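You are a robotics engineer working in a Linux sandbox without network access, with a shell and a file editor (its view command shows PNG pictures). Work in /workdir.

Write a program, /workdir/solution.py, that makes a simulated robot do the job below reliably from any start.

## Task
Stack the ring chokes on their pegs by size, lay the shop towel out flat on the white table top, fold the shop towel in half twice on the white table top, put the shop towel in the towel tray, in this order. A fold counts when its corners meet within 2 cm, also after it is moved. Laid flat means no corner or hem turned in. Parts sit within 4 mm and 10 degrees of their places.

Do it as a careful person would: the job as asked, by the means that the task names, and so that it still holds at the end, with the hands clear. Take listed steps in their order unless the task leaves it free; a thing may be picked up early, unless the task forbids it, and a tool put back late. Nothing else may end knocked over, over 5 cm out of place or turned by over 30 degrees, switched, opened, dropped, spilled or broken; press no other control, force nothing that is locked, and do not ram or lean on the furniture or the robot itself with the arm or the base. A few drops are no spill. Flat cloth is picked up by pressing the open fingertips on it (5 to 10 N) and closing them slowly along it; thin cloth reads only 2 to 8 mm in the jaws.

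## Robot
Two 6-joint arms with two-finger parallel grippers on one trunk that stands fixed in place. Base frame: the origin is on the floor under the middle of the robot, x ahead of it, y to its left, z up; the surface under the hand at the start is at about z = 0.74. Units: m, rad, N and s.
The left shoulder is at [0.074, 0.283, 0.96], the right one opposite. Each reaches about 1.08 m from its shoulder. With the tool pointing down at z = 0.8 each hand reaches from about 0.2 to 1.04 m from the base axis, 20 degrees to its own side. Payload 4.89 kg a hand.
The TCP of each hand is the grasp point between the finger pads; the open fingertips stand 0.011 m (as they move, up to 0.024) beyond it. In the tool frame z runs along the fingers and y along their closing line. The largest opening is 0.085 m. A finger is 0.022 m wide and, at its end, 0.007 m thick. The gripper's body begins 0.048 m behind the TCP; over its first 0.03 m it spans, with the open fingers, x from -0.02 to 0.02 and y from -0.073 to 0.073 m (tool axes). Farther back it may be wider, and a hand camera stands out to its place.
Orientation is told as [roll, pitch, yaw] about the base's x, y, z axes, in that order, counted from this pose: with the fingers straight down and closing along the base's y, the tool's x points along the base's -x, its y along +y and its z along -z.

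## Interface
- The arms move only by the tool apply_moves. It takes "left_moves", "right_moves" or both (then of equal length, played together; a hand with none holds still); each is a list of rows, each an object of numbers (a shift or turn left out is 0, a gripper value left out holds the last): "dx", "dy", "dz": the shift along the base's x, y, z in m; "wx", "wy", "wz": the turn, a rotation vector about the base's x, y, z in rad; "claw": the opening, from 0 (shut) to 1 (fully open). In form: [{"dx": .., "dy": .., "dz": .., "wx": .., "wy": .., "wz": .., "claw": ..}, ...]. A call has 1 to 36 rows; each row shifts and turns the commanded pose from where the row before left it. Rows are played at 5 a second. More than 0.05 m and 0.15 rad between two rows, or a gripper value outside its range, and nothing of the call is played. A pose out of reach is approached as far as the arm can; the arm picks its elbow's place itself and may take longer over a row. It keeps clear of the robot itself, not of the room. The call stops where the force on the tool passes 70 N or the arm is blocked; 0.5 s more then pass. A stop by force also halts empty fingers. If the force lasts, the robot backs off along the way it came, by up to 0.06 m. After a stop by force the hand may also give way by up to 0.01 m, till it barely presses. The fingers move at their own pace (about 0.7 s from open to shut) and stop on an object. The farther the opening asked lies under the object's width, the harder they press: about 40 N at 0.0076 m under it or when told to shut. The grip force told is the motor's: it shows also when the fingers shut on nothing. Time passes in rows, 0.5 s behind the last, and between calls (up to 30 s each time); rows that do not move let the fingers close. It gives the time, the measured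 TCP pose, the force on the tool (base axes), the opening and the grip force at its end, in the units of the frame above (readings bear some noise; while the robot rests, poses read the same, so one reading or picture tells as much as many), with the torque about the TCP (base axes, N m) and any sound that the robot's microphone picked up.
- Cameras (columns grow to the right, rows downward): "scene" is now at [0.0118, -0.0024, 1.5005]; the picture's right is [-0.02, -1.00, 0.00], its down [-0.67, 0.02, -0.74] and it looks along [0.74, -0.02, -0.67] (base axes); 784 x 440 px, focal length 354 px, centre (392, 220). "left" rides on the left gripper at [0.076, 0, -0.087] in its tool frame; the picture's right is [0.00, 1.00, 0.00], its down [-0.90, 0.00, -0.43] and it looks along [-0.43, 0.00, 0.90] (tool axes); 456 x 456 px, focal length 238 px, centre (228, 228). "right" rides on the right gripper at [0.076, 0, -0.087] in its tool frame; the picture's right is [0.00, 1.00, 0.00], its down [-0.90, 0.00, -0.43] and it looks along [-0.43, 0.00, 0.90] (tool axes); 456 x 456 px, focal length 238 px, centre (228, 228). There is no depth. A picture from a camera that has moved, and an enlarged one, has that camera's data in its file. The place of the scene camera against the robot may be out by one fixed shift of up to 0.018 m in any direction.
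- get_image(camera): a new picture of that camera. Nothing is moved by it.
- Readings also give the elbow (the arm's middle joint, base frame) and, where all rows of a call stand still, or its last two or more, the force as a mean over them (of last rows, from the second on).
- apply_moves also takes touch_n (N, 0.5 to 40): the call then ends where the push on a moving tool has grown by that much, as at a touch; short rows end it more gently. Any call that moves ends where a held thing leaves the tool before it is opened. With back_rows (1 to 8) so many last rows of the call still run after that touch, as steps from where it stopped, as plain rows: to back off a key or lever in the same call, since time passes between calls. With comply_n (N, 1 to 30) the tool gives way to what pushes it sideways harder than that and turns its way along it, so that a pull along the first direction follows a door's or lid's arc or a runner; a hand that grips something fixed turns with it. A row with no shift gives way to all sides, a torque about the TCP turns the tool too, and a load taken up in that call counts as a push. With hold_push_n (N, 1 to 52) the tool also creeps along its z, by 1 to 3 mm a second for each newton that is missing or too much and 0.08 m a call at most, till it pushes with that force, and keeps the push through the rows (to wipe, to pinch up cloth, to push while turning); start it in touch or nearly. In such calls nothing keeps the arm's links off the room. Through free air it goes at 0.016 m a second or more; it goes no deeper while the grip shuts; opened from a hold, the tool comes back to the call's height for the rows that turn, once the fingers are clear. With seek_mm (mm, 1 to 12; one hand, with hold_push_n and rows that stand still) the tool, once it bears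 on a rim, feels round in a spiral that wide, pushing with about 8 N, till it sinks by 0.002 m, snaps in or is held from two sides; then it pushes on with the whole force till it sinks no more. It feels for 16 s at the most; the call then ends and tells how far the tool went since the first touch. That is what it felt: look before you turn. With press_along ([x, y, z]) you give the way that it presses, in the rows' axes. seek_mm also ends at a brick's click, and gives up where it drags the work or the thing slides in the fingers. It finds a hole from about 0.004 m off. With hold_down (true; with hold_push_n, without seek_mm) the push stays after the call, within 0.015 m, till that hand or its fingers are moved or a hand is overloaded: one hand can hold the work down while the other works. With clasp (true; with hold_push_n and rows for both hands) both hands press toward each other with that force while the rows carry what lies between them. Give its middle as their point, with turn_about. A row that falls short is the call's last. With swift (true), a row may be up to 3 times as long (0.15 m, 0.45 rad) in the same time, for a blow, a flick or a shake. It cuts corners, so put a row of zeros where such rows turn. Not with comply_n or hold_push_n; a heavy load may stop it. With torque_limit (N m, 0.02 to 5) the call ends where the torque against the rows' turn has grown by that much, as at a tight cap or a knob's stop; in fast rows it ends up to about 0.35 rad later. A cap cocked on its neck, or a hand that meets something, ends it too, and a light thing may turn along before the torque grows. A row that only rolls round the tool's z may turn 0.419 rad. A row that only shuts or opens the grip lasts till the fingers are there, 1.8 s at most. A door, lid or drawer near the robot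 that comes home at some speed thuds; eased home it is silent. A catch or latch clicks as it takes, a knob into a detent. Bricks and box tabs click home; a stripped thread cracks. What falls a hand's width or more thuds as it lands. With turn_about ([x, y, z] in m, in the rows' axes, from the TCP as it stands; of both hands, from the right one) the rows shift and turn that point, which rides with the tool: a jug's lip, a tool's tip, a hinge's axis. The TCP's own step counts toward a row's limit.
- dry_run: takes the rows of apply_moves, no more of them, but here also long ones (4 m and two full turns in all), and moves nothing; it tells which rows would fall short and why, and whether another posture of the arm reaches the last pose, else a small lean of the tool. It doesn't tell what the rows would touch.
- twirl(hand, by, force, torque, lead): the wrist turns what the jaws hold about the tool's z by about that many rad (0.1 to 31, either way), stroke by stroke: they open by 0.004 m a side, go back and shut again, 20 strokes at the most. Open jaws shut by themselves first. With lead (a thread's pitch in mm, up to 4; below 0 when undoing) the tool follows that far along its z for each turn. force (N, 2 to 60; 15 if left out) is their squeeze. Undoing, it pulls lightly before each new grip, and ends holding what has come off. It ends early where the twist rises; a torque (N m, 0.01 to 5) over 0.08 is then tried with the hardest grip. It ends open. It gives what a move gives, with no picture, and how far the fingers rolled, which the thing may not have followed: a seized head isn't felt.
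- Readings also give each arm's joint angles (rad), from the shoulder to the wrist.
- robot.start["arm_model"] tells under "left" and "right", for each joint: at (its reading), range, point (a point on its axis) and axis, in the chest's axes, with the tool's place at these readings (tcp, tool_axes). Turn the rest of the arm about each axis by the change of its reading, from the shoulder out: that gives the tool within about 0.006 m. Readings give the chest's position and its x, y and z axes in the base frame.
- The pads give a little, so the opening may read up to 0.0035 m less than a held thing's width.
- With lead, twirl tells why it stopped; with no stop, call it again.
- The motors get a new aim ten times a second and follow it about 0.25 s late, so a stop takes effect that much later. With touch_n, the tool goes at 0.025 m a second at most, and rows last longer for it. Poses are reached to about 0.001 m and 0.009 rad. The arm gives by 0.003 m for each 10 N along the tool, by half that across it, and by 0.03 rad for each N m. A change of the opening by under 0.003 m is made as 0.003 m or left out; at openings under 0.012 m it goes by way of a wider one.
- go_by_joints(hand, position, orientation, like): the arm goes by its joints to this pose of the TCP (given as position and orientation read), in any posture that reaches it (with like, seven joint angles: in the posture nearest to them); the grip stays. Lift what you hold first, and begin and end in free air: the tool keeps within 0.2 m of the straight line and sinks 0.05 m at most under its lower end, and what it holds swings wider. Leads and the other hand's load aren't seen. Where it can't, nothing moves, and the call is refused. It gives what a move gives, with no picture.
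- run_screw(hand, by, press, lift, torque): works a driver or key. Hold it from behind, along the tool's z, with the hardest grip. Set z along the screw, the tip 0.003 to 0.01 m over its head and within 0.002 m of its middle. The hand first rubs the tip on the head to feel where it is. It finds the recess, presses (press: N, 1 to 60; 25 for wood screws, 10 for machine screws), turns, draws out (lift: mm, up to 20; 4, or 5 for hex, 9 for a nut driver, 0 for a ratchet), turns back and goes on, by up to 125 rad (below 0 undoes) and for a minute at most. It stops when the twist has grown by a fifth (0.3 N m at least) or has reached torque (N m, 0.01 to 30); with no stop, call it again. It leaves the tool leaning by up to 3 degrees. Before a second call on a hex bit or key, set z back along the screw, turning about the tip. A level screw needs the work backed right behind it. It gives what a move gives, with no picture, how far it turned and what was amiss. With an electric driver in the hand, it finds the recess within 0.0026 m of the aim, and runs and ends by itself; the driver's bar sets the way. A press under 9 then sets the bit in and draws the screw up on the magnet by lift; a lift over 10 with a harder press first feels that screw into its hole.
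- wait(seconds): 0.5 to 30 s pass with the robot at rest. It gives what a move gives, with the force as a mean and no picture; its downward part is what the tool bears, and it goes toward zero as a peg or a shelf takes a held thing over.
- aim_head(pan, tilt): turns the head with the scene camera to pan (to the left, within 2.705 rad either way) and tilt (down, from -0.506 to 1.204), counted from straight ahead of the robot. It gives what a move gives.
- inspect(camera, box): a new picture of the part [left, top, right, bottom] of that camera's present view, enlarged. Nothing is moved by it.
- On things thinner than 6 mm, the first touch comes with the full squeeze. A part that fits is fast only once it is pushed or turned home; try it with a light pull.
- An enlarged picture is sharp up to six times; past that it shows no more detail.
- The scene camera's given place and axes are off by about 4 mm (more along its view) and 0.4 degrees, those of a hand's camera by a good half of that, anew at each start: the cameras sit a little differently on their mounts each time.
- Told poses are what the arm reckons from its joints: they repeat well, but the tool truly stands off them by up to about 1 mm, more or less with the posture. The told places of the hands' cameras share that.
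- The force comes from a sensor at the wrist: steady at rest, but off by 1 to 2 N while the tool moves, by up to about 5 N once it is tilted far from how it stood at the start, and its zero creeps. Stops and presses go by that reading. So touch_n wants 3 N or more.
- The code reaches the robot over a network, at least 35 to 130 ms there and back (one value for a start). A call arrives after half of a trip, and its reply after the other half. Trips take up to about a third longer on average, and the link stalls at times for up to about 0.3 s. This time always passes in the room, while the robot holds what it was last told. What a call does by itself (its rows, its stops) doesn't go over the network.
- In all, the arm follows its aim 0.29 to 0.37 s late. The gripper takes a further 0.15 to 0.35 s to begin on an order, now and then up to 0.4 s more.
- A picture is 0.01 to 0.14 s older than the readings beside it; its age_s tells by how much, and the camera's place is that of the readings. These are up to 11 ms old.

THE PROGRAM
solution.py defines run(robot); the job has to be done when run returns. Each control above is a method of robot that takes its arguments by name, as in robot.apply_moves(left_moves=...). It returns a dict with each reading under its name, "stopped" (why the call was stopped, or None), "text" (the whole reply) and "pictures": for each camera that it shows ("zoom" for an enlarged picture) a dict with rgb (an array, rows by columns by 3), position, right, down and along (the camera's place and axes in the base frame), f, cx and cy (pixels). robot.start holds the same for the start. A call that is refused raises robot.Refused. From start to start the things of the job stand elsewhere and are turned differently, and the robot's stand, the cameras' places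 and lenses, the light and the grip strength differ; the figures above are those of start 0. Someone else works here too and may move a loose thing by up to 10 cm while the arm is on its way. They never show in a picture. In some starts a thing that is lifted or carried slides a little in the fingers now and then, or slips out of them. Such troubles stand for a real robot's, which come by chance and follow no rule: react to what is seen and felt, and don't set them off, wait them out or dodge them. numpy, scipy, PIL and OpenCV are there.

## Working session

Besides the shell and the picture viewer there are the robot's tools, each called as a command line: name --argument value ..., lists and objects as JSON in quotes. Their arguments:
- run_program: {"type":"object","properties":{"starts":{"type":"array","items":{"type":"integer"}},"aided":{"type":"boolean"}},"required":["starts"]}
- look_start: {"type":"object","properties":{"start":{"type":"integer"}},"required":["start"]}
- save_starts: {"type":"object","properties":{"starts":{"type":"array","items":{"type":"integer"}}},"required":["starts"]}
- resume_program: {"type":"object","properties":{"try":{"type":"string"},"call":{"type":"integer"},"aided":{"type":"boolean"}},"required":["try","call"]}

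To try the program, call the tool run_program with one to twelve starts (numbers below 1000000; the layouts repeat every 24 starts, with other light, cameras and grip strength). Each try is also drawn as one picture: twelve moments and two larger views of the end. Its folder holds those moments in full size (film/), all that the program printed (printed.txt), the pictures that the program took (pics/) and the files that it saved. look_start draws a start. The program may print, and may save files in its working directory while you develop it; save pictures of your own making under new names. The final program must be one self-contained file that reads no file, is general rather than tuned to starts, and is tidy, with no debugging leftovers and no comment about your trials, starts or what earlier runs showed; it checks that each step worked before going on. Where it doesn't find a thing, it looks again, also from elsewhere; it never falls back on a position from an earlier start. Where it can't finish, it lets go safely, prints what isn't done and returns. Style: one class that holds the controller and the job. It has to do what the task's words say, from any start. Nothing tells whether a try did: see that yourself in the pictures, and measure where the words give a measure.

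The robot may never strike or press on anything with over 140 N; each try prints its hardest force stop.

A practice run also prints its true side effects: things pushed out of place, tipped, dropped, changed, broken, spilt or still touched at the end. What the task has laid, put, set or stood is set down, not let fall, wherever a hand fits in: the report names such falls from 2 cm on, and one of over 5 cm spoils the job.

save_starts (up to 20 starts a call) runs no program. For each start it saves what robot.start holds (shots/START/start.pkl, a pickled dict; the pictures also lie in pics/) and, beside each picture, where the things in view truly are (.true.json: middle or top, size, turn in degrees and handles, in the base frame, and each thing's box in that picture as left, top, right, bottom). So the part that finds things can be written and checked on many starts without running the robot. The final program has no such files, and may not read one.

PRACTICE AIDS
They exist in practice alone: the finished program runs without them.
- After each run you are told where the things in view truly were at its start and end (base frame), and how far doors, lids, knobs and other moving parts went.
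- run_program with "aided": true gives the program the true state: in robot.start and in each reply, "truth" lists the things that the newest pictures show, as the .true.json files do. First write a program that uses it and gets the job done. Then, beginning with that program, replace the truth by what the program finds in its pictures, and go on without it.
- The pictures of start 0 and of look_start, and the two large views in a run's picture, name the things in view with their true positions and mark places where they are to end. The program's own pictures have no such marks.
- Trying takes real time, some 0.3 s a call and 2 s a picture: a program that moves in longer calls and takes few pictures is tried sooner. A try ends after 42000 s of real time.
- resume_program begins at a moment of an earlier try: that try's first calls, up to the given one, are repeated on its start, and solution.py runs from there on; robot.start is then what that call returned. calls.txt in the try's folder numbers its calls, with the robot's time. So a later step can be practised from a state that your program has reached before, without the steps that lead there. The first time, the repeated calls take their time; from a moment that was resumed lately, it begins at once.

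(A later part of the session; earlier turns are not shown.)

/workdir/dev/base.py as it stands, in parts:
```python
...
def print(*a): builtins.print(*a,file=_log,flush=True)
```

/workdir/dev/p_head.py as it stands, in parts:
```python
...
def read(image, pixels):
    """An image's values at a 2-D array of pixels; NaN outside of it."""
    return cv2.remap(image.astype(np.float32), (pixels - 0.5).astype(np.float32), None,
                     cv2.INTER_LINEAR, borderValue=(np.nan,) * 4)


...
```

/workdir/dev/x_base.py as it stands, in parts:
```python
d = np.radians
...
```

View /workdir/dev/v.png

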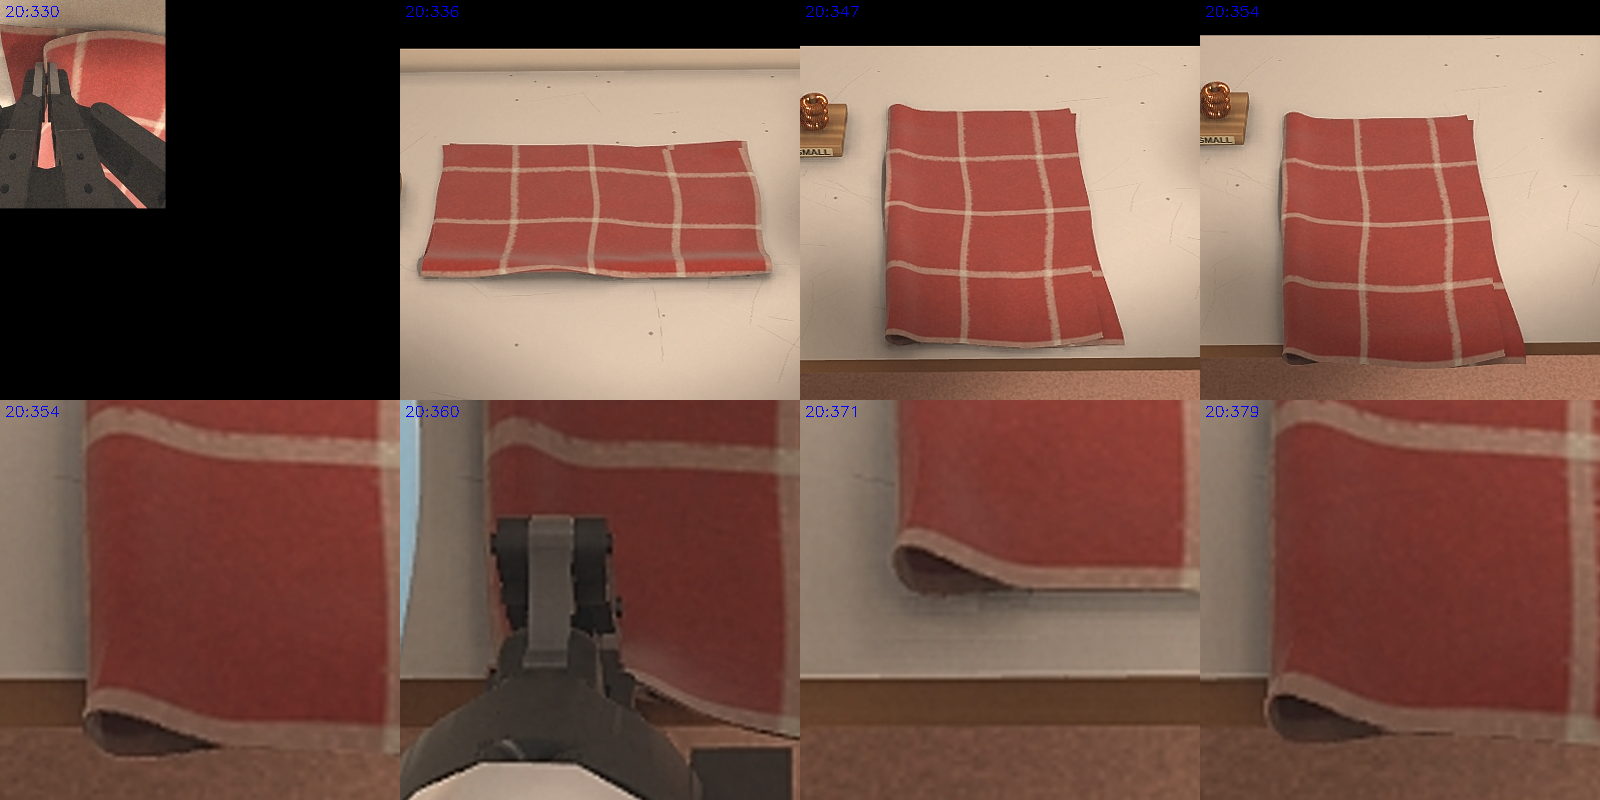

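View /workdir/dev/v2.png

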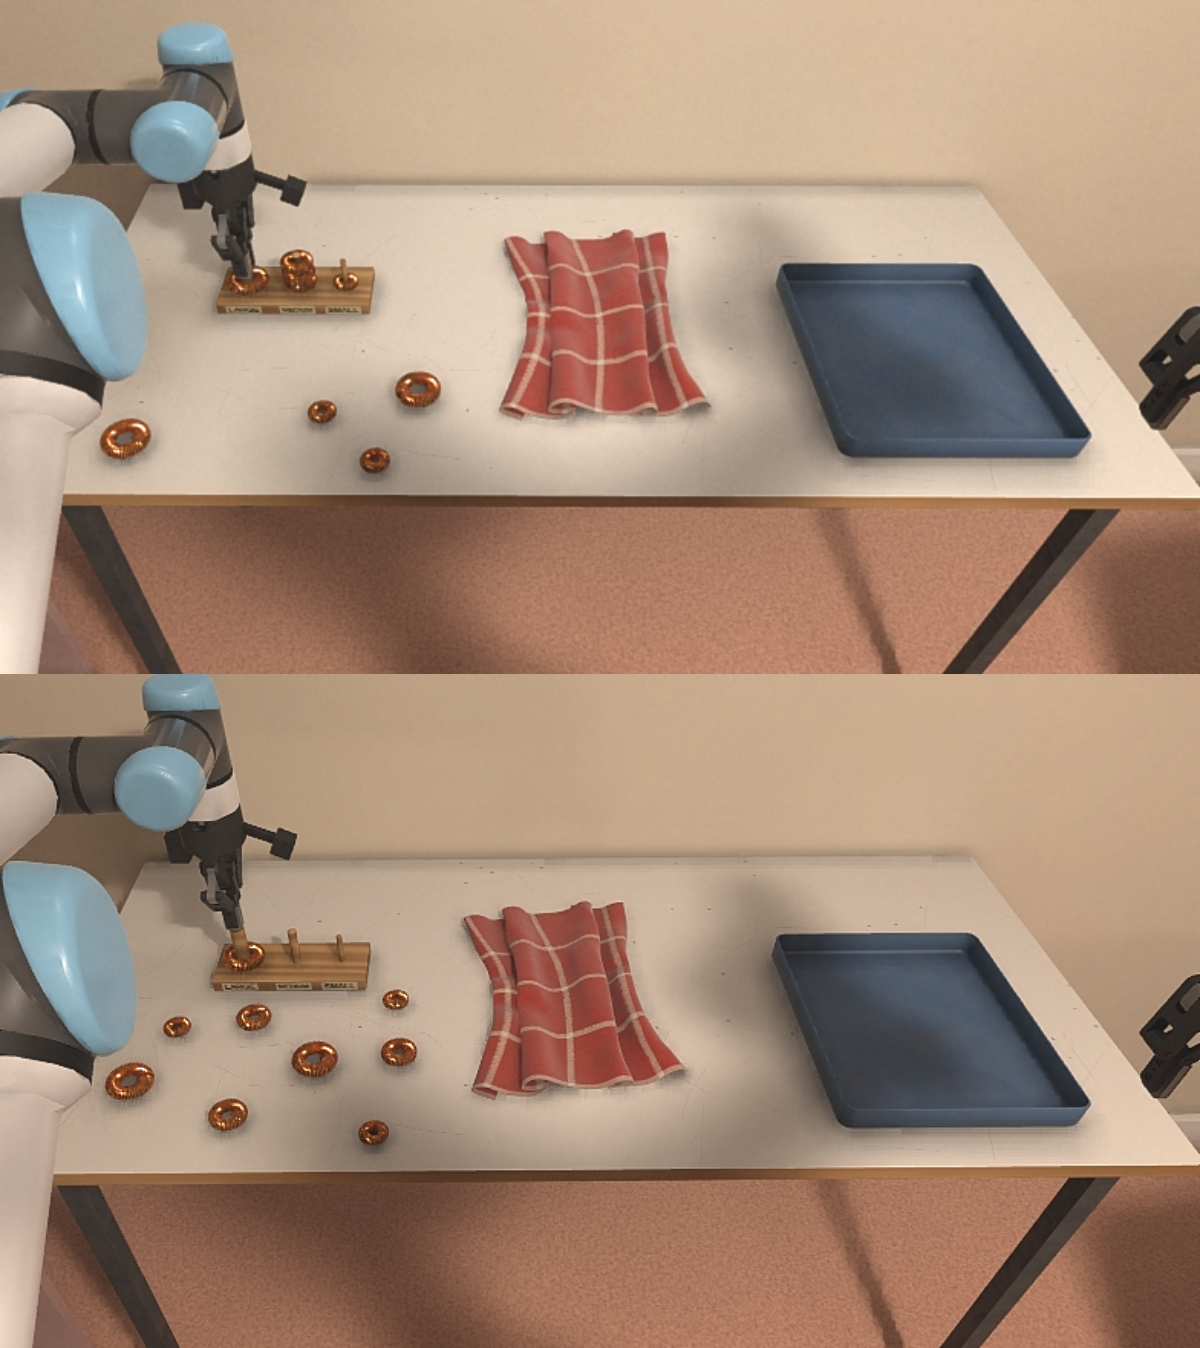

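```bash
cd /workdir; for n in 17 18 19 21 22 23; do echo ==== $n; sed -n '/^FLAT/,$p' runs/034_start$n/log.txt | grep -v -E "^  (side|within|press|slid|tray)|^\{" | cut -c1-200; done
```

```text
==== 17
FLAT t566 n299  1683 open 1.0 maxgap 590 [[1058,-199,741],[599,-166,741],[612,188,741],[1071,154,741]]
  bow 1 -7.9
  ends [ 606.  169.  596. -144.] open 1.0 maxgap 590 [[1058,-199,741],[599,-166,741],[612,188,741],[1071,154,741]]
  ends [ 565.  136.  567. -173.] open 1.0 maxgap 588 [[1032,-213,741],[575,-195,732],[576,158,732],[1035,140,741]]
  take t591 n313 l:w2.0 [588,136,747] lean0.95 r:w2.0 [588,-173,747] lean0.95 open 1.0 maxgap 587 [[1031,-213,741],[574,-192,757],[574,156,756],[1033,140,741]]
  plan [1007.  127.  991. -186.  568.  156.  569. -193. 1029. -212. 1032.  140.    2.]
  over t597 n317 l:w2.0 [1006,127,765] lean0.30 r:w2.0 [991,-185,766] lean0.18 open 0.51 maxgap 361 [[1031,-213,741],[987,-204,782],[1001,147,780],[1033,140,741]]
  folded [  8. -12.   6.  -1.] 1.006 [5. 6. 4. 2.] 12 t606 n321  open 0.51 maxgap 361 [[1031,-213,741],[1017,-205,745],[1034,148,742],[1033,140,741]]
  folded [-5. 10. -4.  7.] 1.023 [3. 5. 3. 6.] 10 t628 n331  open 0.52 maxgap 363 [[603,-140,741],[611,-126,745],[965,-120,742],[957,-121,741]]
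  ends [ 600.   68.  600. -118.] open 0.52 maxgap 363 [[603,-140,741],[611,-126,745],[965,-120,742],[957,-121,741]]
  ends [ 560.   70.  565. -114.] open 0.52 maxgap 360 [[571,-139,732],[576,-125,739],[930,-120,742],[922,-122,741]]
  take t654 n344 l:w2.8 [588,70,747] lean0.95 r:w2.8 [588,-113,747] lean0.95 open 0.51 maxgap 355 [[570,-134,760],[575,-120,758],[925,-121,742],[917,-122,741]]
  plan [ 883.   81.  893. -107.  567.   89.  564. -134.  927. -120.  927.  106.    2.]
  over t658 n348 l:w2.8 [883,80,766] lean0.01 r:w2.8 [894,-106,766] lean0.00 open 0.26 maxgap 33 [[893,-127,789],[894,-113,782],[925,-121,742],[917,-122,741]]
  folded [   0. -182.   -3. -177.] 0.512 [8. 6. 3. 6.] 13 t668 n352  open 0.26 maxgap 13 [[928,-125,744],[924,-113,744],[925,-121,742],[917,-122,741]]
  folded [-1. -6. -5. -2.] 1.016 [8. 5. 3. 6.] 13 t668 n353  open 0.26 maxgap 13 [[928,-125,744],[924,-113,744],[925,-121,742],[917,-122,741]]
FOLDED t676 n357  2199 open 0.26 maxgap 13 [[928,-125,744],[924,-113,744],[925,-121,742],[917,-122,741]]
  folded [-1. -7. -4. -2.] 1.016 [8. 6. 3. 6.] 17 t676 n359  open 0.26 maxgap 13 [[928,-125,744],[924,-113,744],[925,-121,742],[917,-122,741]]
  ends [609. 157. 614. -35.] open 0.27 maxgap 12 [[609,177,744],[612,165,744],[611,173,742],[619,175,741]]
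  ends [561. 155. 559. -33.] open 0.26 maxgap 12 [[564,177,738],[567,165,739],[568,173,734],[575,174,734]]
  take t747 n384 l:w4.5 [589,156,749] lean0.96 r:w4.5 [588,-33,747] lean0.95 open 0.26 maxgap 13 [[564,174,767],[568,162,763],[567,171,763],[574,172,757]]
  hang t757 n388 l:w4.5 [911,-124,968] lean0.60 r:w3.9 [911,-315,966] lean0.30 open 0.06 maxgap 13 [[895,-105,991],[897,-118,987],[896,-109,986],[900,-107,979]]
  in t764 n392 l:w4.5 [738,-123,766] lean0.75 r:w3.9 [739,-314,767] lean0.75 open 0.25 maxgap 13 [[719,-104,788],[721,-117,784],[721,-108,783],[726,-106,777]]
  folded [-1. 23.  7.  4.] 1.119 [ 4.  3.  1. 11.] 14 t784 n406  open 0.26 maxgap 11 [[707,-102,748],[710,-113,748],[707,-107,745],[714,-104,745]]
The job is done.
END t798 n412  2981 open 0.27 maxgap 12 [[709,-376,748],[711,-388,748],[708,-381,745],[715,-379,745]]
==== 18
FLAT t553 n294  1669 open 1.0 maxgap 589 [[1071,-245,741],[612,-229,741],[613,125,741],[1074,105,741]]
  bow 1 -7.2
  ends [ 609.  105.  609. -208.] open 1.0 maxgap 589 [[1071,-245,741],[612,-229,741],[613,125,741],[1074,105,741]]
  ends [ 567.   86.  568. -219.] open 1.0 maxgap 588 [[1033,-264,741],[576,-244,733],[577,108,732],[1036,91,741]]
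  take t577 n308 l:w2.1 [587,85,747] lean0.95 r:w2.1 [589,-219,747] lean0.96 open 1.0 maxgap 589 [[1033,-264,741],[575,-241,757],[575,106,756],[1034,91,741]]
  plan [1008.   76.  990. -232.  569.  106.  571. -239. 1029. -262. 1033.   90.    0.]
  over t582 n312 l:w2.1 [1008,77,767] lean0.39 r:w2.1 [990,-233,764] lean0.12 open 0.52 maxgap 362 [[1033,-264,741],[988,-254,780],[1003,97,780],[1034,91,741]]
  folded [ 9. -9.  5. -8.] 1.001 [6. 2. 5. 1.] 11 t592 n316  open 0.52 maxgap 362 [[1033,-264,741],[1010,-255,746],[1028,98,743],[1034,91,741]]
  folded [ 3.  9. -9.  7.] 1.019 [9. 7. 3. 1.] 12 t614 n326  open 0.52 maxgap 362 [[602,-153,741],[610,-130,745],[963,-131,743],[957,-139,741]]
  ends [ 602.   60.  598. -132.] open 0.52 maxgap 362 [[602,-153,741],[610,-130,745],[963,-131,743],[957,-139,741]]
  ends [ 559.   59.  565. -130.] open 0.51 maxgap 361 [[572,-153,733],[576,-128,741],[931,-119,743],[925,-127,741]]
  take t638 n339 l:w4.7 [589,59,747] lean0.95 r:w2.5 [588,-130,747] lean0.95 open 0.51 maxgap 355 [[573,-150,758],[576,-125,756],[927,-119,743],[922,-126,741]]
  draw back 0.051
  ends [ 607.   62.  613. -130.] open 0.52 maxgap 363 [[616,-151,741],[622,-128,745],[977,-118,743],[971,-126,741]]
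  ends [ 565.   67.  565. -123.] open 0.52 maxgap 361 [[571,-146,733],[576,-123,741],[931,-123,743],[925,-130,741]]
  take t686 n362 l:w2.9 [588,66,747] lean0.95 r:w2.9 [588,-123,747] lean0.95 open 0.51 maxgap 357 [[571,-143,759],[576,-119,756],[927,-119,743],[921,-127,741]]
  plan [ 887.   82.  893. -111.  579.   86.  565. -143.  928. -122.  937.   97.    0.]
  over t691 n366 l:w2.9 [888,82,765] lean0.01 r:w2.5 [892,-110,765] lean0.01 open 0.27 maxgap 35 [[893,-131,785],[893,-106,779],[925,-119,743],[919,-127,741]]
  folded [  -4. -180.    2. -173.] 0.508 [ 6.  4.  6. 11.] 16 t701 n370  open 0.27 maxgap 24 [[928,-125,744],[926,-104,744],[925,-119,743],[919,-127,741]]
  folded [-4. -6.  2.  1.] 1.007 [ 6.  4.  6. 10.] 16 t701 n371  open 0.27 maxgap 24 [[928,-125,744],[926,-104,744],[925,-119,743],[919,-127,741]]
FOLDED t709 n375  2401 open 0.27 maxgap 24 [[928,-125,744],[926,-104,744],[925,-119,743],[919,-127,741]]
  folded [-3. -6.  1.  0.] 1.005 [ 5.  4.  5. 11.] 17 t709 n377  open 0.27 maxgap 24 [[928,-125,744],[926,-104,744],[925,-119,743],[919,-127,741]]
  ends [609. 162. 610. -26.] open 0.27 maxgap 25 [[609,183,744],[612,161,744],[613,177,743],[619,185,741]]
  ends [562. 159. 557. -28.] open 0.25 maxgap 25 [[565,182,739],[567,158,739],[568,174,737],[574,182,735]]
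  take t780 n402 l:w4.4 [588,159,748] lean0.96 r:w4.4 [588,-28,746] lean0.95 open 0.26 maxgap 25 [[564,178,767],[567,155,763],[568,171,762],[573,179,757]]
  hang t790 n406 l:w4.0 [909,-118,966] lean0.57 r:w4.0 [910,-306,965] lean0.30 open 0.08 maxgap 24 [[894,-98,992],[897,-122,987],[897,-106,986],[899,-98,980]]
  in t797 n410 l:w4.0 [736,-118,767] lean0.75 r:w4.0 [736,-306,766] lean0.75 open 0.24 maxgap 24 [[717,-98,789],[720,-122,785],[720,-106,784],[724,-98,778]]
  folded [-0. 17. -0.  9.] 1.11 [ 5. 10.  3.  3.] 6 t818 n424  open 0.26 maxgap 24 [[706,-95,747],[707,-119,748],[706,-104,747],[712,-96,745]]
The job is done.
END t833 n430  3097 open 0.26 maxgap 25 [[708,-422,747],[708,-447,748],[708,-431,747],[714,-424,745]]
==== 19
FLAT t511 n287  1667 open 1.0 maxgap 589 [[1071,-247,741],[612,-228,741],[615,126,741],[1076,102,741]]
  bow 1 -7.2
  ends [ 611.  107.  610. -205.] open 1.0 maxgap 589 [[1071,-247,741],[612,-228,741],[615,126,741],[1076,102,741]]
  ends [ 567.   88.  568. -219.] open 1.0 maxgap 588 [[1031,-265,741],[574,-243,732],[577,109,733],[1036,89,741]]
  take t535 n301 l:w1.4 [588,88,747] lean0.95 r:w1.4 [588,-219,747] lean0.95 open 1.0 maxgap 588 [[1031,-265,741],[574,-241,757],[576,107,756],[1035,89,741]]
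  plan [1009.   77.  990. -234.  571.  108.  570. -239. 1029. -261. 1034.   89.    1.]
  over t541 n305 l:w1.4 [1009,77,766] lean0.39 r:w1.4 [991,-233,765] lean0.12 open 0.52 maxgap 362 [[1031,-265,741],[989,-255,782],[1003,96,780],[1035,89,741]]
  folded [  9. -11.   6.  -6.] 1.005 [8. 4. 6. 1.] 11 t550 n309  open 0.53 maxgap 361 [[1031,-265,741],[1013,-257,745],[1030,96,743],[1035,89,741]]
  folded [-3.  8. -8. 12.] 1.022 [4. 7. 3. 2.] 11 t571 n319  open 0.52 maxgap 361 [[601,-150,741],[608,-131,744],[962,-131,743],[956,-137,741]]
  ends [ 598.   58.  599. -127.] open 0.52 maxgap 361 [[601,-150,741],[608,-131,744],[962,-131,743],[956,-137,741]]
  ends [ 563.   56.  566. -127.] open 0.51 maxgap 359 [[572,-151,732],[575,-130,740],[930,-125,743],[924,-131,741]]
  take t596 n332 l:w2.9 [589,56,747] lean0.95 r:w2.5 [588,-127,747] lean0.95 open 0.51 maxgap 353 [[573,-148,760],[575,-126,757],[925,-124,743],[920,-130,741]]
  plan [ 884.   74.  893. -113.  568.   76.  566. -147.  928. -123.  933.   98.    1.]
  over t600 n336 l:w2.9 [884,74,766] lean0.00 r:w2.5 [893,-112,766] lean0.00 open 0.25 maxgap 33 [[894,-134,787],[894,-111,782],[924,-124,743],[918,-130,741]]
  folded [  -4. -180.   -0. -172.] 0.507 [7. 4. 7. 2.] 16 t610 n340  open 0.26 maxgap 22 [[929,-131,744],[927,-110,744],[924,-124,743],[918,-130,741]]
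  folded [-5. -5. -1.  3.] 1.006 [7. 4. 7. 1.] 15 t610 n341  open 0.26 maxgap 22 [[929,-131,744],[927,-110,744],[924,-124,743],[918,-130,741]]
FOLDED t618 n345  2177 open 0.26 maxgap 22 [[929,-131,744],[927,-110,744],[924,-124,743],[918,-130,741]]
  folded [-4. -4. -0.  2.] 1.007 [7. 4. 7. 2.] 16 t618 n347  open 0.26 maxgap 22 [[929,-131,744],[927,-110,744],[924,-124,743],[918,-130,741]]
  ends [608. 163. 615. -26.] open 0.26 maxgap 22 [[608,183,744],[610,163,744],[613,177,743],[619,183,741]]
  ends [563. 160. 558. -29.] open 0.27 maxgap 22 [[564,181,740],[566,159,738],[570,173,736],[576,179,735]]
  take t687 n372 l:w3.6 [588,160,749] lean0.96 r:w4.3 [588,-29,747] lean0.96 open 0.26 maxgap 24 [[564,178,767],[566,154,765],[569,169,762],[574,175,757]]
  hang t697 n376 l:w3.6 [910,-116,967] lean0.57 r:w4.3 [909,-309,965] lean0.30 open 0.07 maxgap 24 [[895,-98,992],[896,-122,989],[898,-107,985],[900,-102,980]]
  in t704 n380 l:w3.6 [739,-118,767] lean0.75 r:w4.3 [739,-309,766] lean0.75 open 0.25 maxgap 24 [[719,-100,789],[722,-124,786],[724,-109,782],[727,-103,778]]
  folded [ 2. 12. -0. 10.] 1.116 [6. 7. 3. 5.] 8 t724 n394  open 0.26 maxgap 25 [[707,-98,746],[706,-123,748],[708,-109,746],[713,-103,745]]
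The job is done.
END t739 n400  2943 open 0.26 maxgap 25 [[708,-423,746],[706,-448,748],[709,-433,746],[714,-428,745]]
==== 21
FLAT t557 n275  1721 open 1.0 maxgap 591 [[1059,-246,741],[599,-210,741],[614,143,741],[1075,107,741]]
  bow 1 -8.1
  ends [ 609.  123.  598. -190.] open 1.0 maxgap 591 [[1059,-246,741],[599,-210,741],[614,143,741],[1075,107,741]]
  ends [ 565.   90.  565. -221.] open 1.0 maxgap 588 [[1031,-261,741],[573,-242,732],[576,111,731],[1035,92,741]]
  take t584 n289 l:w1.9 [589,90,747] lean0.95 r:w1.9 [589,-221,747] lean0.95 open 1.0 maxgap 586 [[1028,-262,741],[573,-239,758],[574,108,757],[1033,91,741]]
  plan [1003.   81.  988. -233.  568.  109.  570. -241. 1027. -258. 1031.   92.    2.]
  over t590 n293 l:w1.6 [1003,82,766] lean0.36 r:w1.9 [986,-233,764] lean0.12 open 0.51 maxgap 363 [[1028,-262,741],[984,-251,785],[997,100,782],[1033,91,741]]
  folded [ 10. -16.   7.  -2.] 1.001 [6. 7. 6. 2.] 11 t599 n297  open 0.52 maxgap 362 [[1029,-262,741],[1020,-253,746],[1031,100,742],[1033,91,741]]
  folded [-5. 10. -5.  1.] 1.017 [7. 5. 3. 6.] 10 t622 n307  open 0.51 maxgap 363 [[603,-155,741],[612,-145,747],[965,-135,742],[956,-138,741]]
  ends [ 599.   52.  601. -132.] open 0.51 maxgap 363 [[603,-155,741],[612,-145,747],[965,-135,742],[956,-138,741]]
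  ends [ 561.   52.  563. -133.] open 0.52 maxgap 360 [[570,-155,732],[577,-145,740],[930,-138,742],[921,-141,741]]
  take t648 n320 l:w2.9 [587,52,747] lean0.95 r:w2.9 [588,-133,746] lean0.95 open 0.51 maxgap 355 [[571,-152,759],[575,-141,757],[926,-138,742],[917,-141,741]]
  plan [ 907.   61.  893. -128.  570.   72.  564. -153.  927. -137.  927.   88.    2.]
  over t653 n324 l:w2.9 [907,60,765] lean0.00 r:w2.9 [892,-128,765] lean0.00 open 0.25 maxgap 34 [[892,-147,788],[893,-136,782],[925,-140,742],[915,-142,741]]
  folded [   0. -185.   -3. -164.] 0.514 [8. 4. 6. 4.] 18 t663 n328  open 0.27 maxgap 21 [[935,-147,742],[930,-139,742],[925,-140,741],[915,-142,741]]
  folded [ -0. -10.  -4.  10.] 1.019 [8. 4. 5. 4.] 18 t663 n329  open 0.27 maxgap 21 [[935,-147,742],[930,-139,742],[925,-140,741],[915,-142,741]]
FOLDED t672 n333  2268 open 0.27 maxgap 21 [[935,-147,742],[930,-139,742],[925,-140,741],[915,-142,741]]
  folded [ -0. -10.  -3.   9.] 1.019 [8. 3. 5. 4.] 18 t672 n335  open 0.27 maxgap 21 [[935,-147,742],[930,-139,742],[925,-140,741],[915,-142,741]]
  ends [605. 153. 632. -38.] open 0.27 maxgap 21 [[605,174,742],[612,167,742],[617,168,741],[626,172,741]]
  ends [562. 153. 561. -38.] open 0.27 maxgap 21 [[565,174,741],[571,166,741],[576,167,740],[585,169,741]]
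  take t747 n360 l:w4.3 [589,153,747] lean0.96 r:w4.0 [588,-38,747] lean0.96 open 0.26 maxgap 18 [[564,170,767],[568,162,761],[573,164,757],[582,166,750]]
  hang t757 n364 l:w4.0 [908,-119,966] lean0.57 r:w4.0 [907,-313,965] lean0.29 open 0.07 maxgap 11 [[893,-101,993],[896,-109,986],[899,-107,980],[903,-106,972]]
  in t764 n368 l:w4.0 [736,-119,766] lean0.75 r:w3.6 [737,-312,766] lean0.75 open 0.26 maxgap 16 [[716,-101,790],[720,-109,784],[725,-107,777],[731,-106,771]]
  folded [ 4. 10.  2. 11.] 1.118 [ 4.  1.  4. 10.] 15 t786 n382  open 0.28 maxgap 17 [[704,-98,747],[709,-106,746],[712,-107,745],[720,-104,745]]
The job is done.
END t801 n388  3044 open 0.27 maxgap 17 [[705,-420,747],[710,-428,746],[713,-428,745],[721,-426,745]]
==== 22
FLAT t591 n287  1748 open 1.0 maxgap 589 [[1068,-247,741],[608,-225,741],[615,130,741],[1076,102,741]]
  bow 1 -7.9
  ends [ 610.  110.  606. -203.] open 1.0 maxgap 589 [[1068,-247,741],[608,-225,741],[615,130,741],[1076,102,741]]
  ends [ 566.   89.  566. -224.] open 1.0 maxgap 588 [[1032,-265,741],[573,-246,733],[577,108,731],[1036,89,741]]
  take t616 n301 l:w1.9 [589,89,746] lean0.95 r:w1.9 [588,-224,747] lean0.95 open 1.0 maxgap 587 [[1029,-266,741],[573,-243,758],[575,106,757],[1034,88,741]]
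  plan [1006.   79.  988. -237.  570.  108.  571. -244. 1030. -263. 1034.   88.    1.]
  over t621 n305 l:w1.6 [1006,78,766] lean0.39 r:w1.9 [989,-238,764] lean0.12 open 0.51 maxgap 362 [[1030,-266,741],[987,-256,784],[1000,95,782],[1033,88,741]]
  folded [  9. -14.   6.  -1.] 1.008 [6. 8. 5. 3.] 11 t631 n309  open 0.52 maxgap 361 [[1029,-266,741],[1019,-259,746],[1033,95,743],[1033,88,741]]
  folded [-4. 11. -2. -2.] 1.023 [8. 5. 3. 6.] 9 t652 n319  open 0.52 maxgap 362 [[602,-149,741],[609,-138,745],[964,-134,743],[957,-135,741]]
  ends [ 598.   56.  599. -127.] open 0.52 maxgap 362 [[602,-149,741],[609,-138,745],[964,-134,743],[957,-135,741]]
  ends [ 564.   58.  565. -123.] open 0.52 maxgap 360 [[571,-149,733],[576,-138,740],[931,-136,743],[924,-137,741]]
  take t678 n332 l:w2.9 [588,58,747] lean0.95 r:w2.9 [588,-123,747] lean0.95 open 0.51 maxgap 355 [[571,-146,759],[575,-134,757],[926,-136,743],[919,-137,741]]
  plan [ 909.   65.  894. -119.  575.   78.  564. -143.  928. -136.  931.   92.    1.]
  over t683 n336 l:w2.9 [909,64,765] lean0.03 r:w2.9 [894,-118,765] lean0.00 open 0.26 maxgap 31 [[893,-141,787],[894,-129,780],[924,-138,743],[917,-138,741]]
  folded [   0. -184.   -4. -169.] 0.516 [9. 8. 5. 3.] 18 t692 n340  open 0.27 maxgap 14 [[930,-143,743],[928,-134,743],[924,-138,742],[917,-138,741]]
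  folded [-0. -8. -5.  8.] 1.024 [9. 8. 4. 4.] 19 t692 n341  open 0.27 maxgap 14 [[930,-143,743],[928,-134,743],[924,-138,742],[917,-138,741]]
FOLDED t701 n345  2258 open 0.27 maxgap 14 [[930,-143,743],[928,-134,743],[924,-138,742],[917,-138,741]]
  folded [ 1. -9. -5.  7.] 1.025 [9. 8. 4. 3.] 19 t701 n347  open 0.27 maxgap 14 [[930,-143,743],[928,-134,743],[924,-138,742],[917,-138,741]]
  ends [608. 157. 625. -35.] open 0.26 maxgap 13 [[608,177,743],[611,168,743],[615,173,742],[621,174,741]]
  ends [561. 155. 561. -35.] open 0.26 maxgap 14 [[565,176,739],[568,167,740],[572,171,739],[578,172,739]]
  take t773 n372 l:w4.3 [589,155,749] lean0.96 r:w4.0 [588,-36,747] lean0.95 open 0.26 maxgap 12 [[565,174,767],[567,164,764],[570,168,761],[576,170,756]]
  hang t783 n376 l:w4.0 [911,-119,966] lean0.57 r:w4.0 [912,-312,965] lean0.30 open 0.06 maxgap 10 [[896,-100,992],[898,-110,988],[900,-105,983],[903,-104,977]]
  in t790 n380 l:w4.0 [740,-119,766] lean0.75 r:w4.0 [739,-312,766] lean0.75 open 0.25 maxgap 10 [[720,-100,789],[722,-110,785],[725,-105,781],[729,-104,776]]
  folded [ 3. 11.  5.  7.] 1.113 [ 6. 10.  5.  8.] 12 t812 n394  open 0.26 maxgap 11 [[708,-98,747],[711,-106,747],[712,-104,746],[718,-102,745]]
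The job is done.
END t827 n400  3046 open 0.27 maxgap 11 [[709,-423,747],[712,-431,747],[713,-429,746],[719,-427,745]]
==== 23
FLAT t645 n324  2313 open 1.0 maxgap 589 [[1072,156,741],[612,138,741],[613,-213,741],[1073,-193,745]]
  bow 0 -9.6
  ends [ 611.  118.  608. -193.] open 1.0 maxgap 589 [[1072,156,741],[612,138,741],[613,-213,741],[1073,-193,745]]
  ends [ 567.  114.  567. -190.] open 1.0 maxgap 590 [[1032,163,741],[574,137,731],[577,-213,734],[1036,-192,745]]
  take t669 n338 l:w1.7 [588,113,746] lean0.95 r:w1.7 [589,-190,746] lean0.95 open 1.0 maxgap 588 [[1031,162,741],[574,136,757],[576,-210,755],[1034,-192,745]]
  plan [ 989.  130. 1011. -177.  568.  134.  571. -210. 1039. -193. 1029.  160.    1.]
  over t674 n342 l:w1.7 [988,130,765] lean0.21 r:w1.7 [1011,-177,765] lean0.27 open 0.52 maxgap 360 [[1031,162,741],[984,152,782],[1007,-197,780],[1035,-192,745]]
  folded [ 8.  1.  5. -7.] 1.014 [1. 8. 3. 7.] 11 t684 n346  open 0.52 maxgap 358 [[1032,162,741],[1008,155,747],[1031,-196,746],[1035,-192,744]]
  folded [ 2. 10. -7. 11.] 1.028 [5. 5. 2. 0.] 12 t705 n356  open 0.52 maxgap 359 [[604,112,741],[609,88,747],[962,86,746],[958,90,744]]
  ends [ 601.   90.  597. -100.] open 0.52 maxgap 359 [[604,112,741],[609,88,747],[962,86,746],[958,90,744]]
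  ends [ 566.   89.  565. -100.] open 0.52 maxgap 358 [[571,112,736],[574,87,744],[928,87,746],[925,91,744]]
  take t730 n369 l:w2.9 [588,89,746] lean0.96 r:w2.9 [589,-100,747] lean0.95 open 0.51 maxgap 352 [[573,110,758],[574,83,757],[924,86,746],[921,90,744]]
  plan [ 894.   74.  886. -119.  566.  110.  576. -120.  931. -138.  928.   87.    1.]
  over t735 n373 l:w2.9 [893,75,765] lean0.00 r:w2.9 [886,-118,764] lean0.00 open 0.26 maxgap 36 [[893,95,784],[893,68,781],[924,86,746],[921,90,744]]
  folded [  -2. -174.    6. -184.] 0.515 [ 1.  7. 11.  6.] 16 t744 n377  open 0.27 maxgap 26 [[925,95,743],[926,69,744],[924,87,743],[921,90,742]]
  folded [-3.  0.  5. -9.] 1.02 [ 1.  6. 11.  6.] 15 t744 n378  open 0.27 maxgap 26 [[925,95,743],[926,69,744],[924,87,743],[921,90,742]]
FOLDED t753 n382  2821 open 0.27 maxgap 26 [[925,95,743],[926,69,744],[924,87,743],[921,90,742]]
  folded [ -3.  -0.   6. -10.] 1.019 [ 1.  6. 11.  6.] 15 t753 n384  open 0.27 maxgap 26 [[925,95,743],[926,69,744],[924,87,743],[921,90,742]]
  ends [607. 164. 610. -28.] open 0.27 maxgap 25 [[611,-48,742],[611,-23,743],[614,-41,743],[617,-45,742]]
  ends [560. 160. 567. -27.] open 0.26 maxgap 25 [[567,-47,738],[567,-22,738],[569,-40,739],[572,-44,736]]
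  take t822 n409 l:w4.1 [588,159,747] lean0.96 r:w4.1 [589,-26,748] lean0.96 open 0.26 maxgap 28 [[566,-45,765],[568,-17,763],[571,-36,761],[573,-41,758]]
  hang t832 n413 l:w4.1 [909,-123,966] lean0.60 r:w3.6 [910,-312,965] lean0.30 open 0.07 maxgap 27 [[903,-330,991],[903,-303,989],[904,-322,985],[904,-327,982]]
  in t839 n417 l:w4.1 [738,-124,766] lean0.75 r:w3.6 [738,-313,767] lean0.75 open 0.25 maxgap 27 [[720,-331,788],[721,-304,785],[724,-322,782],[725,-327,779]]
  folded [ 4.  4. -1. 20.] 1.118 [6. 6. 2. 3.] 7 t861 n431  open 0.27 maxgap 28 [[708,-333,746],[705,-305,747],[706,-323,747],[709,-328,746]]
The job is done.
END t875 n437  3376 open 0.27 maxgap 28 [[707,-607,746],[704,-579,747],[704,-597,747],[708,-602,746]]
```

```bash
cd /workdir; grep -n "DEV" dev/p_towel.py | cut -c1-260; cat > dev/g1.py <<'E'
import sys,re,glob,numpy as np
np.set_printoptions(linewidth=220,precision=1,suppress=True)
def C(l): return np.array(eval(l.split()[-1]),float)
def arr(l): return np.array([float(v) for v in re.search(r'\[([^\]]*)\]',l).group(1).split()])
def hands(l): return [(float(w),np.array(eval(p),float)) for w,p in re.findall(r'[lr]:w([\d.]+) (\[[^\]]*\])',l)]
def load(runs):
  R=[]
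  for run in runs:
    for f in sorted(glob.glob(f'runs/{run}_start*/log.txt'),key=lambda f:int(re.search(r'start(\d+)',f).group(1))):
      L=open(f).read().split('\n'); n=int(re.search(r'start(\d+)',f).group(1))
      I=[i for i,l in enumerate(L) if l.startswith('  plan')]
      if not I: continue
      i=I[0]; prev=lambda t:[l for l in L[:i] if l.startswith(t)][-1]; nxt=lambda t:next(l for l in L[i:] if l.startswith(t))
      c0,c1,c2,c3=C(prev('  ends')),C(prev('  take')),C(nxt('  over')),C(nxt('  folded'))
      o=np.argsort(c0[:,0]); near=sorted(o[:2],key=lambda k:-c0[k,1]); far=sorted(o[2:],key=lambda k:-c0[k,1])
      g=[float(l.split()[2]) for l in L if l.startswith('  width')]
      p=arr(L[i]); flat=[l for l in L[:i] if l.startswith('  shape')][-1]
      R.append(dict(run=run,n=n,hem=arr(prev('  ends')).reshape(2,2),near0=c0[near],far0=c0[far],near1=c1[near],far1=c1[far],near2=c2[near],far2=c2[far],near3=c3[near],far3=c3[far],
        take=hands(prev('  take')),over=hands(nxt('  over')),ends=p[:4].reshape(2,2),seen=p[4:12].reshape(4,2),de=p[12] if len(p)>12 else 0,sides=arr(nxt('  folded')),grip=np.median(g),flat=arr(flat),
        lean=[float(v) for v in re.findall(r'lean([\d.]+)',nxt('  over'))]))
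  return R
if __name__=='__main__':
  for r in load(sys.argv[1:]):
    T=np.array([h[1] for h in r['take']]); O=np.array([h[1] for h in r['over']])
    b1=np.hypot(*(r['near1']-T)[:,[0,2]].T); b2=np.hypot(*(r['near2']-O)[:,[0,2]].T)
    print(r['run'],f"{r['n']:3d}",f"g{r['grip']:.0f}",'z0',r['near0'][:,2]-741,'hem',r['hem'][:,0],'bite',b1,b2,'w',[h[0] for h in r['over']],'tip-far',O[:,0]-r['far2'][:,0],'land-tip',r['near3'][:,0]-O[:,0],'err',(r['near3']-r['far3'])[:,0],(r['near3']-r['far3'])[:,1].mean(),'seenfar',r['seen'][[3,2],0]-r['far2'][:,0])
E
python3 dev/g1.py 027 030 033 034
```

```text
44:        print("  shape", np.round(errors.sides * 1000), round(errors.area, 3), np.round(errors.tips * 1000), round(errors.dent * 1000), self.vs_towel(towel))  # DEV
50:        print("  folded", np.round(errors.sides * 1000), round(errors.area, 3), np.round(errors.tips * 1000), round(errors.dent * 1000), self.state([]), self.vs_towel())  # DEV
84:        print("  felt", round(self.felt_edge, 4), round(self.edge, 4), self.force("right"))  # DEV
123:        print("  press", self.state(spots), [round(self.force(h)[2], 1) for h in spots])  # DEV
127:        print("  slid", self.state(spots), self.now["stopped"])  # DEV
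163:        print("  draw back", round(shift, 3))  # DEV
188:            print("  ends", np.round(np.ravel(ends) * 1000), self.vs_towel())  # DEV
240:                self.peek("take")  # DEV
292:        print("  lay back", self.state(HANDS))  # DEV
311:            print("  taut", round(self.span(), 4), round(tension, 1), round(slack, 1))  # DEV
328:        self.peek("laid")  # DEV
374:        print("  plan", np.round(np.r_[ends.ravel(), towel.corners.ravel(), self.felt_edge - self.edge] * 1000))  # DEV
381:        self.peek("over", True)  # DEV
407:            print("  tray", np.round(np.r_[tray.middle, tray.half, bearing(tray.along)] * 1000), self.vs_tray())  # DEV
429:        self.peek("hang")  # DEV
432:        self.peek("in", True)  # DEV
438:        print("  within", np.round((np.abs(spots).max(axis=0) - tray.half) * 1000))  # DEV
027   0 g39 z0 [ 3. -8.] hem [571. 568.] bite [15.8 17.8] [15.5 17.5] w [1.6, 1.6] tip-far [-33. -19.] land-tip [25. 24.] err [-8.  4.] -6.5 seenfar [0. 5.]
027   1 g24 z0 [ 3. -8.] hem [574. 570.] bite [20.  14.4] [20.2 12.2] w [2.1, 1.7] tip-far [-33. -17.] land-tip [34. 25.] err [1. 8.] -9.0 seenfar [2. 3.]
027   9 g32 z0 [ 3. -9.] hem [567. 566.] bite [20. 18.] [19.6 17.5] w [1.7, 1.7] tip-far [-37. -23.] land-tip [34. 26.] err [-3.  3.] -10.0 seenfar [-2.  0.]
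027  17 g22 z0 [ 2. -8.] hem [570. 566.] bite [21.6 18. ] [20.6 17.7] w [2.0, 2.0] tip-far [-31. -17.] land-tip [36. 28.] err [ 5. 10.] -9.5 seenfar [0. 2.]
027  34 g41 z0 [ 1. -9.] hem [569. 567.] bite [22.2 18.6] [20.2 18.4] w [2.0, 1.6] tip-far [-33. -18.] land-tip [38. 29.] err [ 5. 10.] -8.0 seenfar [0. 3.]
027  36 g42 z0 [ 3. -8.] hem [570. 569.] bite [20.8 16.4] [21.2 16.1] w [2.0, 1.6] tip-far [-31. -20.] land-tip [35. 27.] err [4. 7.] -10.0 seenfar [0. 0.]
027  37 g40 z0 [ 4. -8.] hem [573. 567.] bite [19.4 16.4] [18.  17.3] w [1.5, 1.5] tip-far [-35. -20.] land-tip [24. 24.] err [-11.   4.] -6.5 seenfar [0. 3.]
027  46 g36 z0 [ 4. -8.] hem [570. 563.] bite [19.2 17.2] [19.  17.1] w [1.6, 1.6] tip-far [-37. -26.] land-tip [25. 25.] err [-12.  -1.] -9.0 seenfar [-2. -1.]
030 100 g22 z0 [ 2. -8.] hem [568. 565.] bite [18.6 15.8] [18.  15.3] w [1.6, 2.1] tip-far [-32. -20.] land-tip [25. 24.] err [-7.  3.] -9.5 seenfar [0. 2.]
030 107 g40 z0 [ 4. -8.] hem [574. 569.] bite [19.4 18.6] [18.4 18.4] w [1.5, 1.5] tip-far [-30. -15.] land-tip [24. 24.] err [-6.  8.] -7.0 seenfar [1. 4.]
030 110 g27 z0 [ 3. -9.] hem [570. 567.] bite [20.2 17.2] [19.  16.3] w [2.0, 1.6] tip-far [-36. -23.] land-tip [34. 27.] err [-2.  4.] -8.5 seenfar [-3.  0.]
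030 112 g41 z0 [  0. -10.] hem [567. 566.] bite [20.8 18.6] [22.1 20.4] w [1.5, 1.5] tip-far [-33. -21.] land-tip [39. 34.] err [ 6. 13.] -10.5 seenfar [1. 3.]
030 115 g24 z0 [ 1. -8.] hem [569. 567.] bite [20.8 17.2] [21.2 16.5] w [2.0, 2.0] tip-far [-36. -22.] land-tip [34. 26.] err [-2.  4.] -9.5 seenfar [-1.  2.]
030 116 g43 z0 [ 3. -9.] hem [569. 566.] bite [19.4 20. ] [19.3 19.4] w [1.6, 1.6] tip-far [-31. -18.] land-tip [36. 36.] err [ 5. 17.] -7.5 seenfar [2. 7.]
030 117 g33 z0 [ 2. -9.] hem [572. 569.] bite [20.  17.8] [20.2 17.3] w [1.6, 1.6] tip-far [-31. -18.] land-tip [34. 28.] err [3. 9.] -8.0 seenfar [2. 7.]
030 119 g43 z0 [ 4. -9.] hem [573. 567.] bite [20.  17.2] [20.6 16.5] w [1.7, 1.7] tip-far [-33. -19.] land-tip [34. 26.] err [1. 7.] -10.0 seenfar [0. 2.]
030 127 g38 z0 [ 3. -8.] hem [568. 565.] bite [21.4 17.2] [21.2 18.4] w [2.0, 1.5] tip-far [-35. -21.] land-tip [38. 29.] err [3. 8.] -9.0 seenfar [-1.  0.]
030 133 g39 z0 [ 1. -8.] hem [570. 568.] bite [20.  17.2] [19.  19.4] w [1.8, 1.8] tip-far [-33. -20.] land-tip [27. 26.] err [-6.  6.] -8.0 seenfar [0. 1.]
030 135 g25 z0 [ 3. -8.] hem [570. 566.] bite [19.4 16.1] [20.6 15.5] w [2.1, 2.1] tip-far [-36. -22.] land-tip [33. 27.] err [-3.  5.] -9.0 seenfar [-1.  2.]
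030 138 g25 z0 [ 2. -8.] hem [567. 565.] bite [22.2 16.1] [21.8 16.3] w [2.0, 1.6] tip-far [-33. -22.] land-tip [37. 28.] err [4. 6.] -11.5 seenfar [-1. -1.]
033   0 g40 z0 [ 0. -9.] hem [568. 566.] bite [21.6 20. ] [21.2 19.4] w [1.6, 1.9] tip-far [-36. -21.] land-tip [37. 36.] err [ 1. 14.] -6.5 seenfar [2. 7.]
033   1 g24 z0 [ 3. -9.] hem [574. 569.] bite [19.4 16.6] [18.  14.6] w [1.7, 1.7] tip-far [-36. -21.] land-tip [24. 24.] err [-12.   2.] -6.0 seenfar [0. 5.]
033   2 g22 z0 [ 2. -7.] hem [566. 566.] bite [21.4 13. ] [21.8 13. ] w [2.0, 1.6] tip-far [-37. -23.] land-tip [37. 25.] err [0. 2.] -13.0 seenfar [-4.  1.]
033   3 g34 z0 [ 2. -8.] hem [571. 568.] bite [21.4 15.3] [20.9 14.1] w [2.1, 1.5] tip-far [-36. -23.] land-tip [35. 27.] err [-1.  4.] -9.5 seenfar [0. 1.]
033   5 g25 z0 [ 3. -8.] hem [570. 566.] bite [19.4 17.2] [19.  16.5] w [1.7, 2.1] tip-far [-38. -22.] land-tip [24. 22.] err [-14.   0.] -7.0 seenfar [-2. -1.]
033   7 g38 z0 [ 3. -7.] hem [571. 570.] bite [20.8 16.4] [19.9 16.3] w [1.4, 1.4] tip-far [-36. -23.] land-tip [34. 26.] err [-2.  2.] -11.0 seenfar [2. 4.]
033   8 g24 z0 [ 2. -8.] hem [569. 567.] bite [20.8 17.2] [20.9 16.5] w [2.1, 2.1] tip-far [-38. -21.] land-tip [37. 27.] err [-1.  5.] -9.0 seenfar [-2.  3.]
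033   9 g33 z0 [ 4. -9.] hem [571. 567.] bite [19.4 18. ] [17.7 17.3] w [2.0, 1.7] tip-far [-37. -22.] land-tip [25. 24.] err [-12.   2.] -7.5 seenfar [-1.  1.]
033  12 g44 z0 [ 3. -8.] hem [569. 567.] bite [22.2 17.2] [21.8 14.3] w [1.6, 1.6] tip-far [-38. -21.] land-tip [36. 26.] err [-2.  5.] -9.0 seenfar [-1.  1.]
033  13 g42 z0 [ 3. -9.] hem [571. 564.] bite [20.2 16.6] [20.2 14.3] w [1.6, 1.6] tip-far [-38. -25.] land-tip [34. 25.] err [-5.  0.] -10.5 seenfar [0. 1.]
033  14 g21 z0 [ 4. -8.] hem [570. 567.] bite [20.  15.8] [18.  15.3] w [2.1, 2.1] tip-far [-36. -24.] land-tip [26. 23.] err [-9. -1.] -9.5 seenfar [-1.  2.]
033  16 g41 z0 [ 1. -8.] hem [570. 566.] bite [22.2 17.2] [20.9 19.4] w [2.1, 1.5] tip-far [-35. -23.] land-tip [37. 30.] err [2. 6.] -10.0 seenfar [3. 5.]
034   4 g39 z0 [ 2. -7.] hem [570. 568.] bite [18.  17.2] [18.  17.3] w [1.6, 1.6] tip-far [-36. -23.] land-tip [25. 26.] err [-11.   3.] -7.5 seenfar [-3.  0.]
034   6 g25 z0 [ 3. -8.] hem [570. 567.] bite [19.4 17.8] [18.7 16.3] w [2.0, 2.0] tip-far [-39. -22.] land-tip [24. 25.] err [-15.   2.] -5.5 seenfar [-1.  3.]
034  10 g34 z0 [ 2. -9.] hem [569. 565.] bite [20. 18.] [21.2 19.4] w [1.6, 1.6] tip-far [-37. -23.] land-tip [34. 27.] err [-3.  4.] -10.0 seenfar [-2. -1.]
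034  11 g38 z0 [ 3. -8.] hem [571. 568.] bite [19.4 15. ] [19.  14.1] w [1.5, 1.5] tip-far [-35. -21.] land-tip [28. 25.] err [-7.  4.] -9.0 seenfar [-1.  2.]
034  15 g32 z0 [ 1. -8.] hem [569. 568.] bite [22.2 16.4] [21.6 16.5] w [1.9, 1.6] tip-far [-38. -23.] land-tip [36. 27.] err [-2.  4.] -10.0 seenfar [2. 2.]
034  17 g22 z0 [-9. -9.] hem [565. 567.] bite [16.6 17.2] [15.8 16.5] w [2.0, 2.0] tip-far [-27. -40.] land-tip [28. 26.] err [  1. -14.] 8.0 seenfar [-1. -2.]
034  18 g22 z0 [-9. -8.] hem [567. 568.] bite [15.  17.2] [13.9 16.1] w [2.1, 2.1] tip-far [-26. -43.] land-tip [20. 20.] err [ -6. -23.] 8.0 seenfar [-1. -4.]
034  19 g40 z0 [-8. -9.] hem [567. 568.] bite [15.  17.2] [15.2 17.1] w [1.4, 1.4] tip-far [-26. -40.] land-tip [21. 22.] err [ -5. -18.] 7.5 seenfar [-1. -2.]
034  20 g22 z0 [-10.  -9.] hem [565. 569.] bite [17.2 15.8] [15.2 15. ] w [2.0, 2.0] tip-far [-29. -42.] land-tip [23. 22.] err [ -6. -20.] 8.0 seenfar [-1. -2.]
034  21 g33 z0 [-10.  -9.] hem [565. 565.] bite [18.  19.4] [17.1 21.1] w [1.6, 1.9] tip-far [-30. -42.] land-tip [28. 34.] err [-2. -9.] 9.0 seenfar [-2. -1.]
034  22 g33 z0 [-10.  -8.] hem [566. 566.] bite [17.8 18.6] [17.1 20.1] w [1.6, 1.9] tip-far [-27. -41.] land-tip [27. 30.] err [  0. -10.] 7.0 seenfar [1. 0.]
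034  23 g41 z0 [-10.  -7.] hem [567. 567.] bite [17.8 15.8] [17.5 15.5] w [1.7, 1.7] tip-far [-43. -24.] land-tip [20. 20.] err [-24.  -4.] -5.5 seenfar [-2.  4.]
```

```bash
cd /workdir; cat > dev/g2.py <<'E'
import sys,glob,json,cv2,numpy as np
# hand pictures at the first 'over' of each start
T=[]
for spec in sys.argv[2:]:
    run,n=spec.split(':'); F=sorted(glob.glob(f'runs/{run}_start{n}/pics/*_zoom.json')); got=[]
    for i,f in enumerate(F):
        J=json.load(open(f)); p=J.get('position')
        if p and 0.9<p[0]<1.05 and p[2]<0.92 and i>30 and abs(J['along'][1])>0.3: got.append(f)
    for f in got[:2]:
        im=cv2.imread(f[:-5]+'.png'); im=np.clip(im*(200/np.percentile(im,90)),0,255).astype(np.uint8); im=cv2.resize(im,(400,400)); cv2.putText(im,spec+' '+f.split('/')[-1][:3],(4,16),0,.5,(255,0,0),2); T.append(im)
while len(T)%4: T.append(np.zeros_like(T[0]))
cv2.imwrite(sys.argv[1],np.vstack([np.hstack(T[i:i+4]) for i in range(0,len(T),4)]))
E
python3 dev/g2.py dev/v.png 034:4 034:10 034:6 034:15 034:18 034:21
```

```text
(no output)
```

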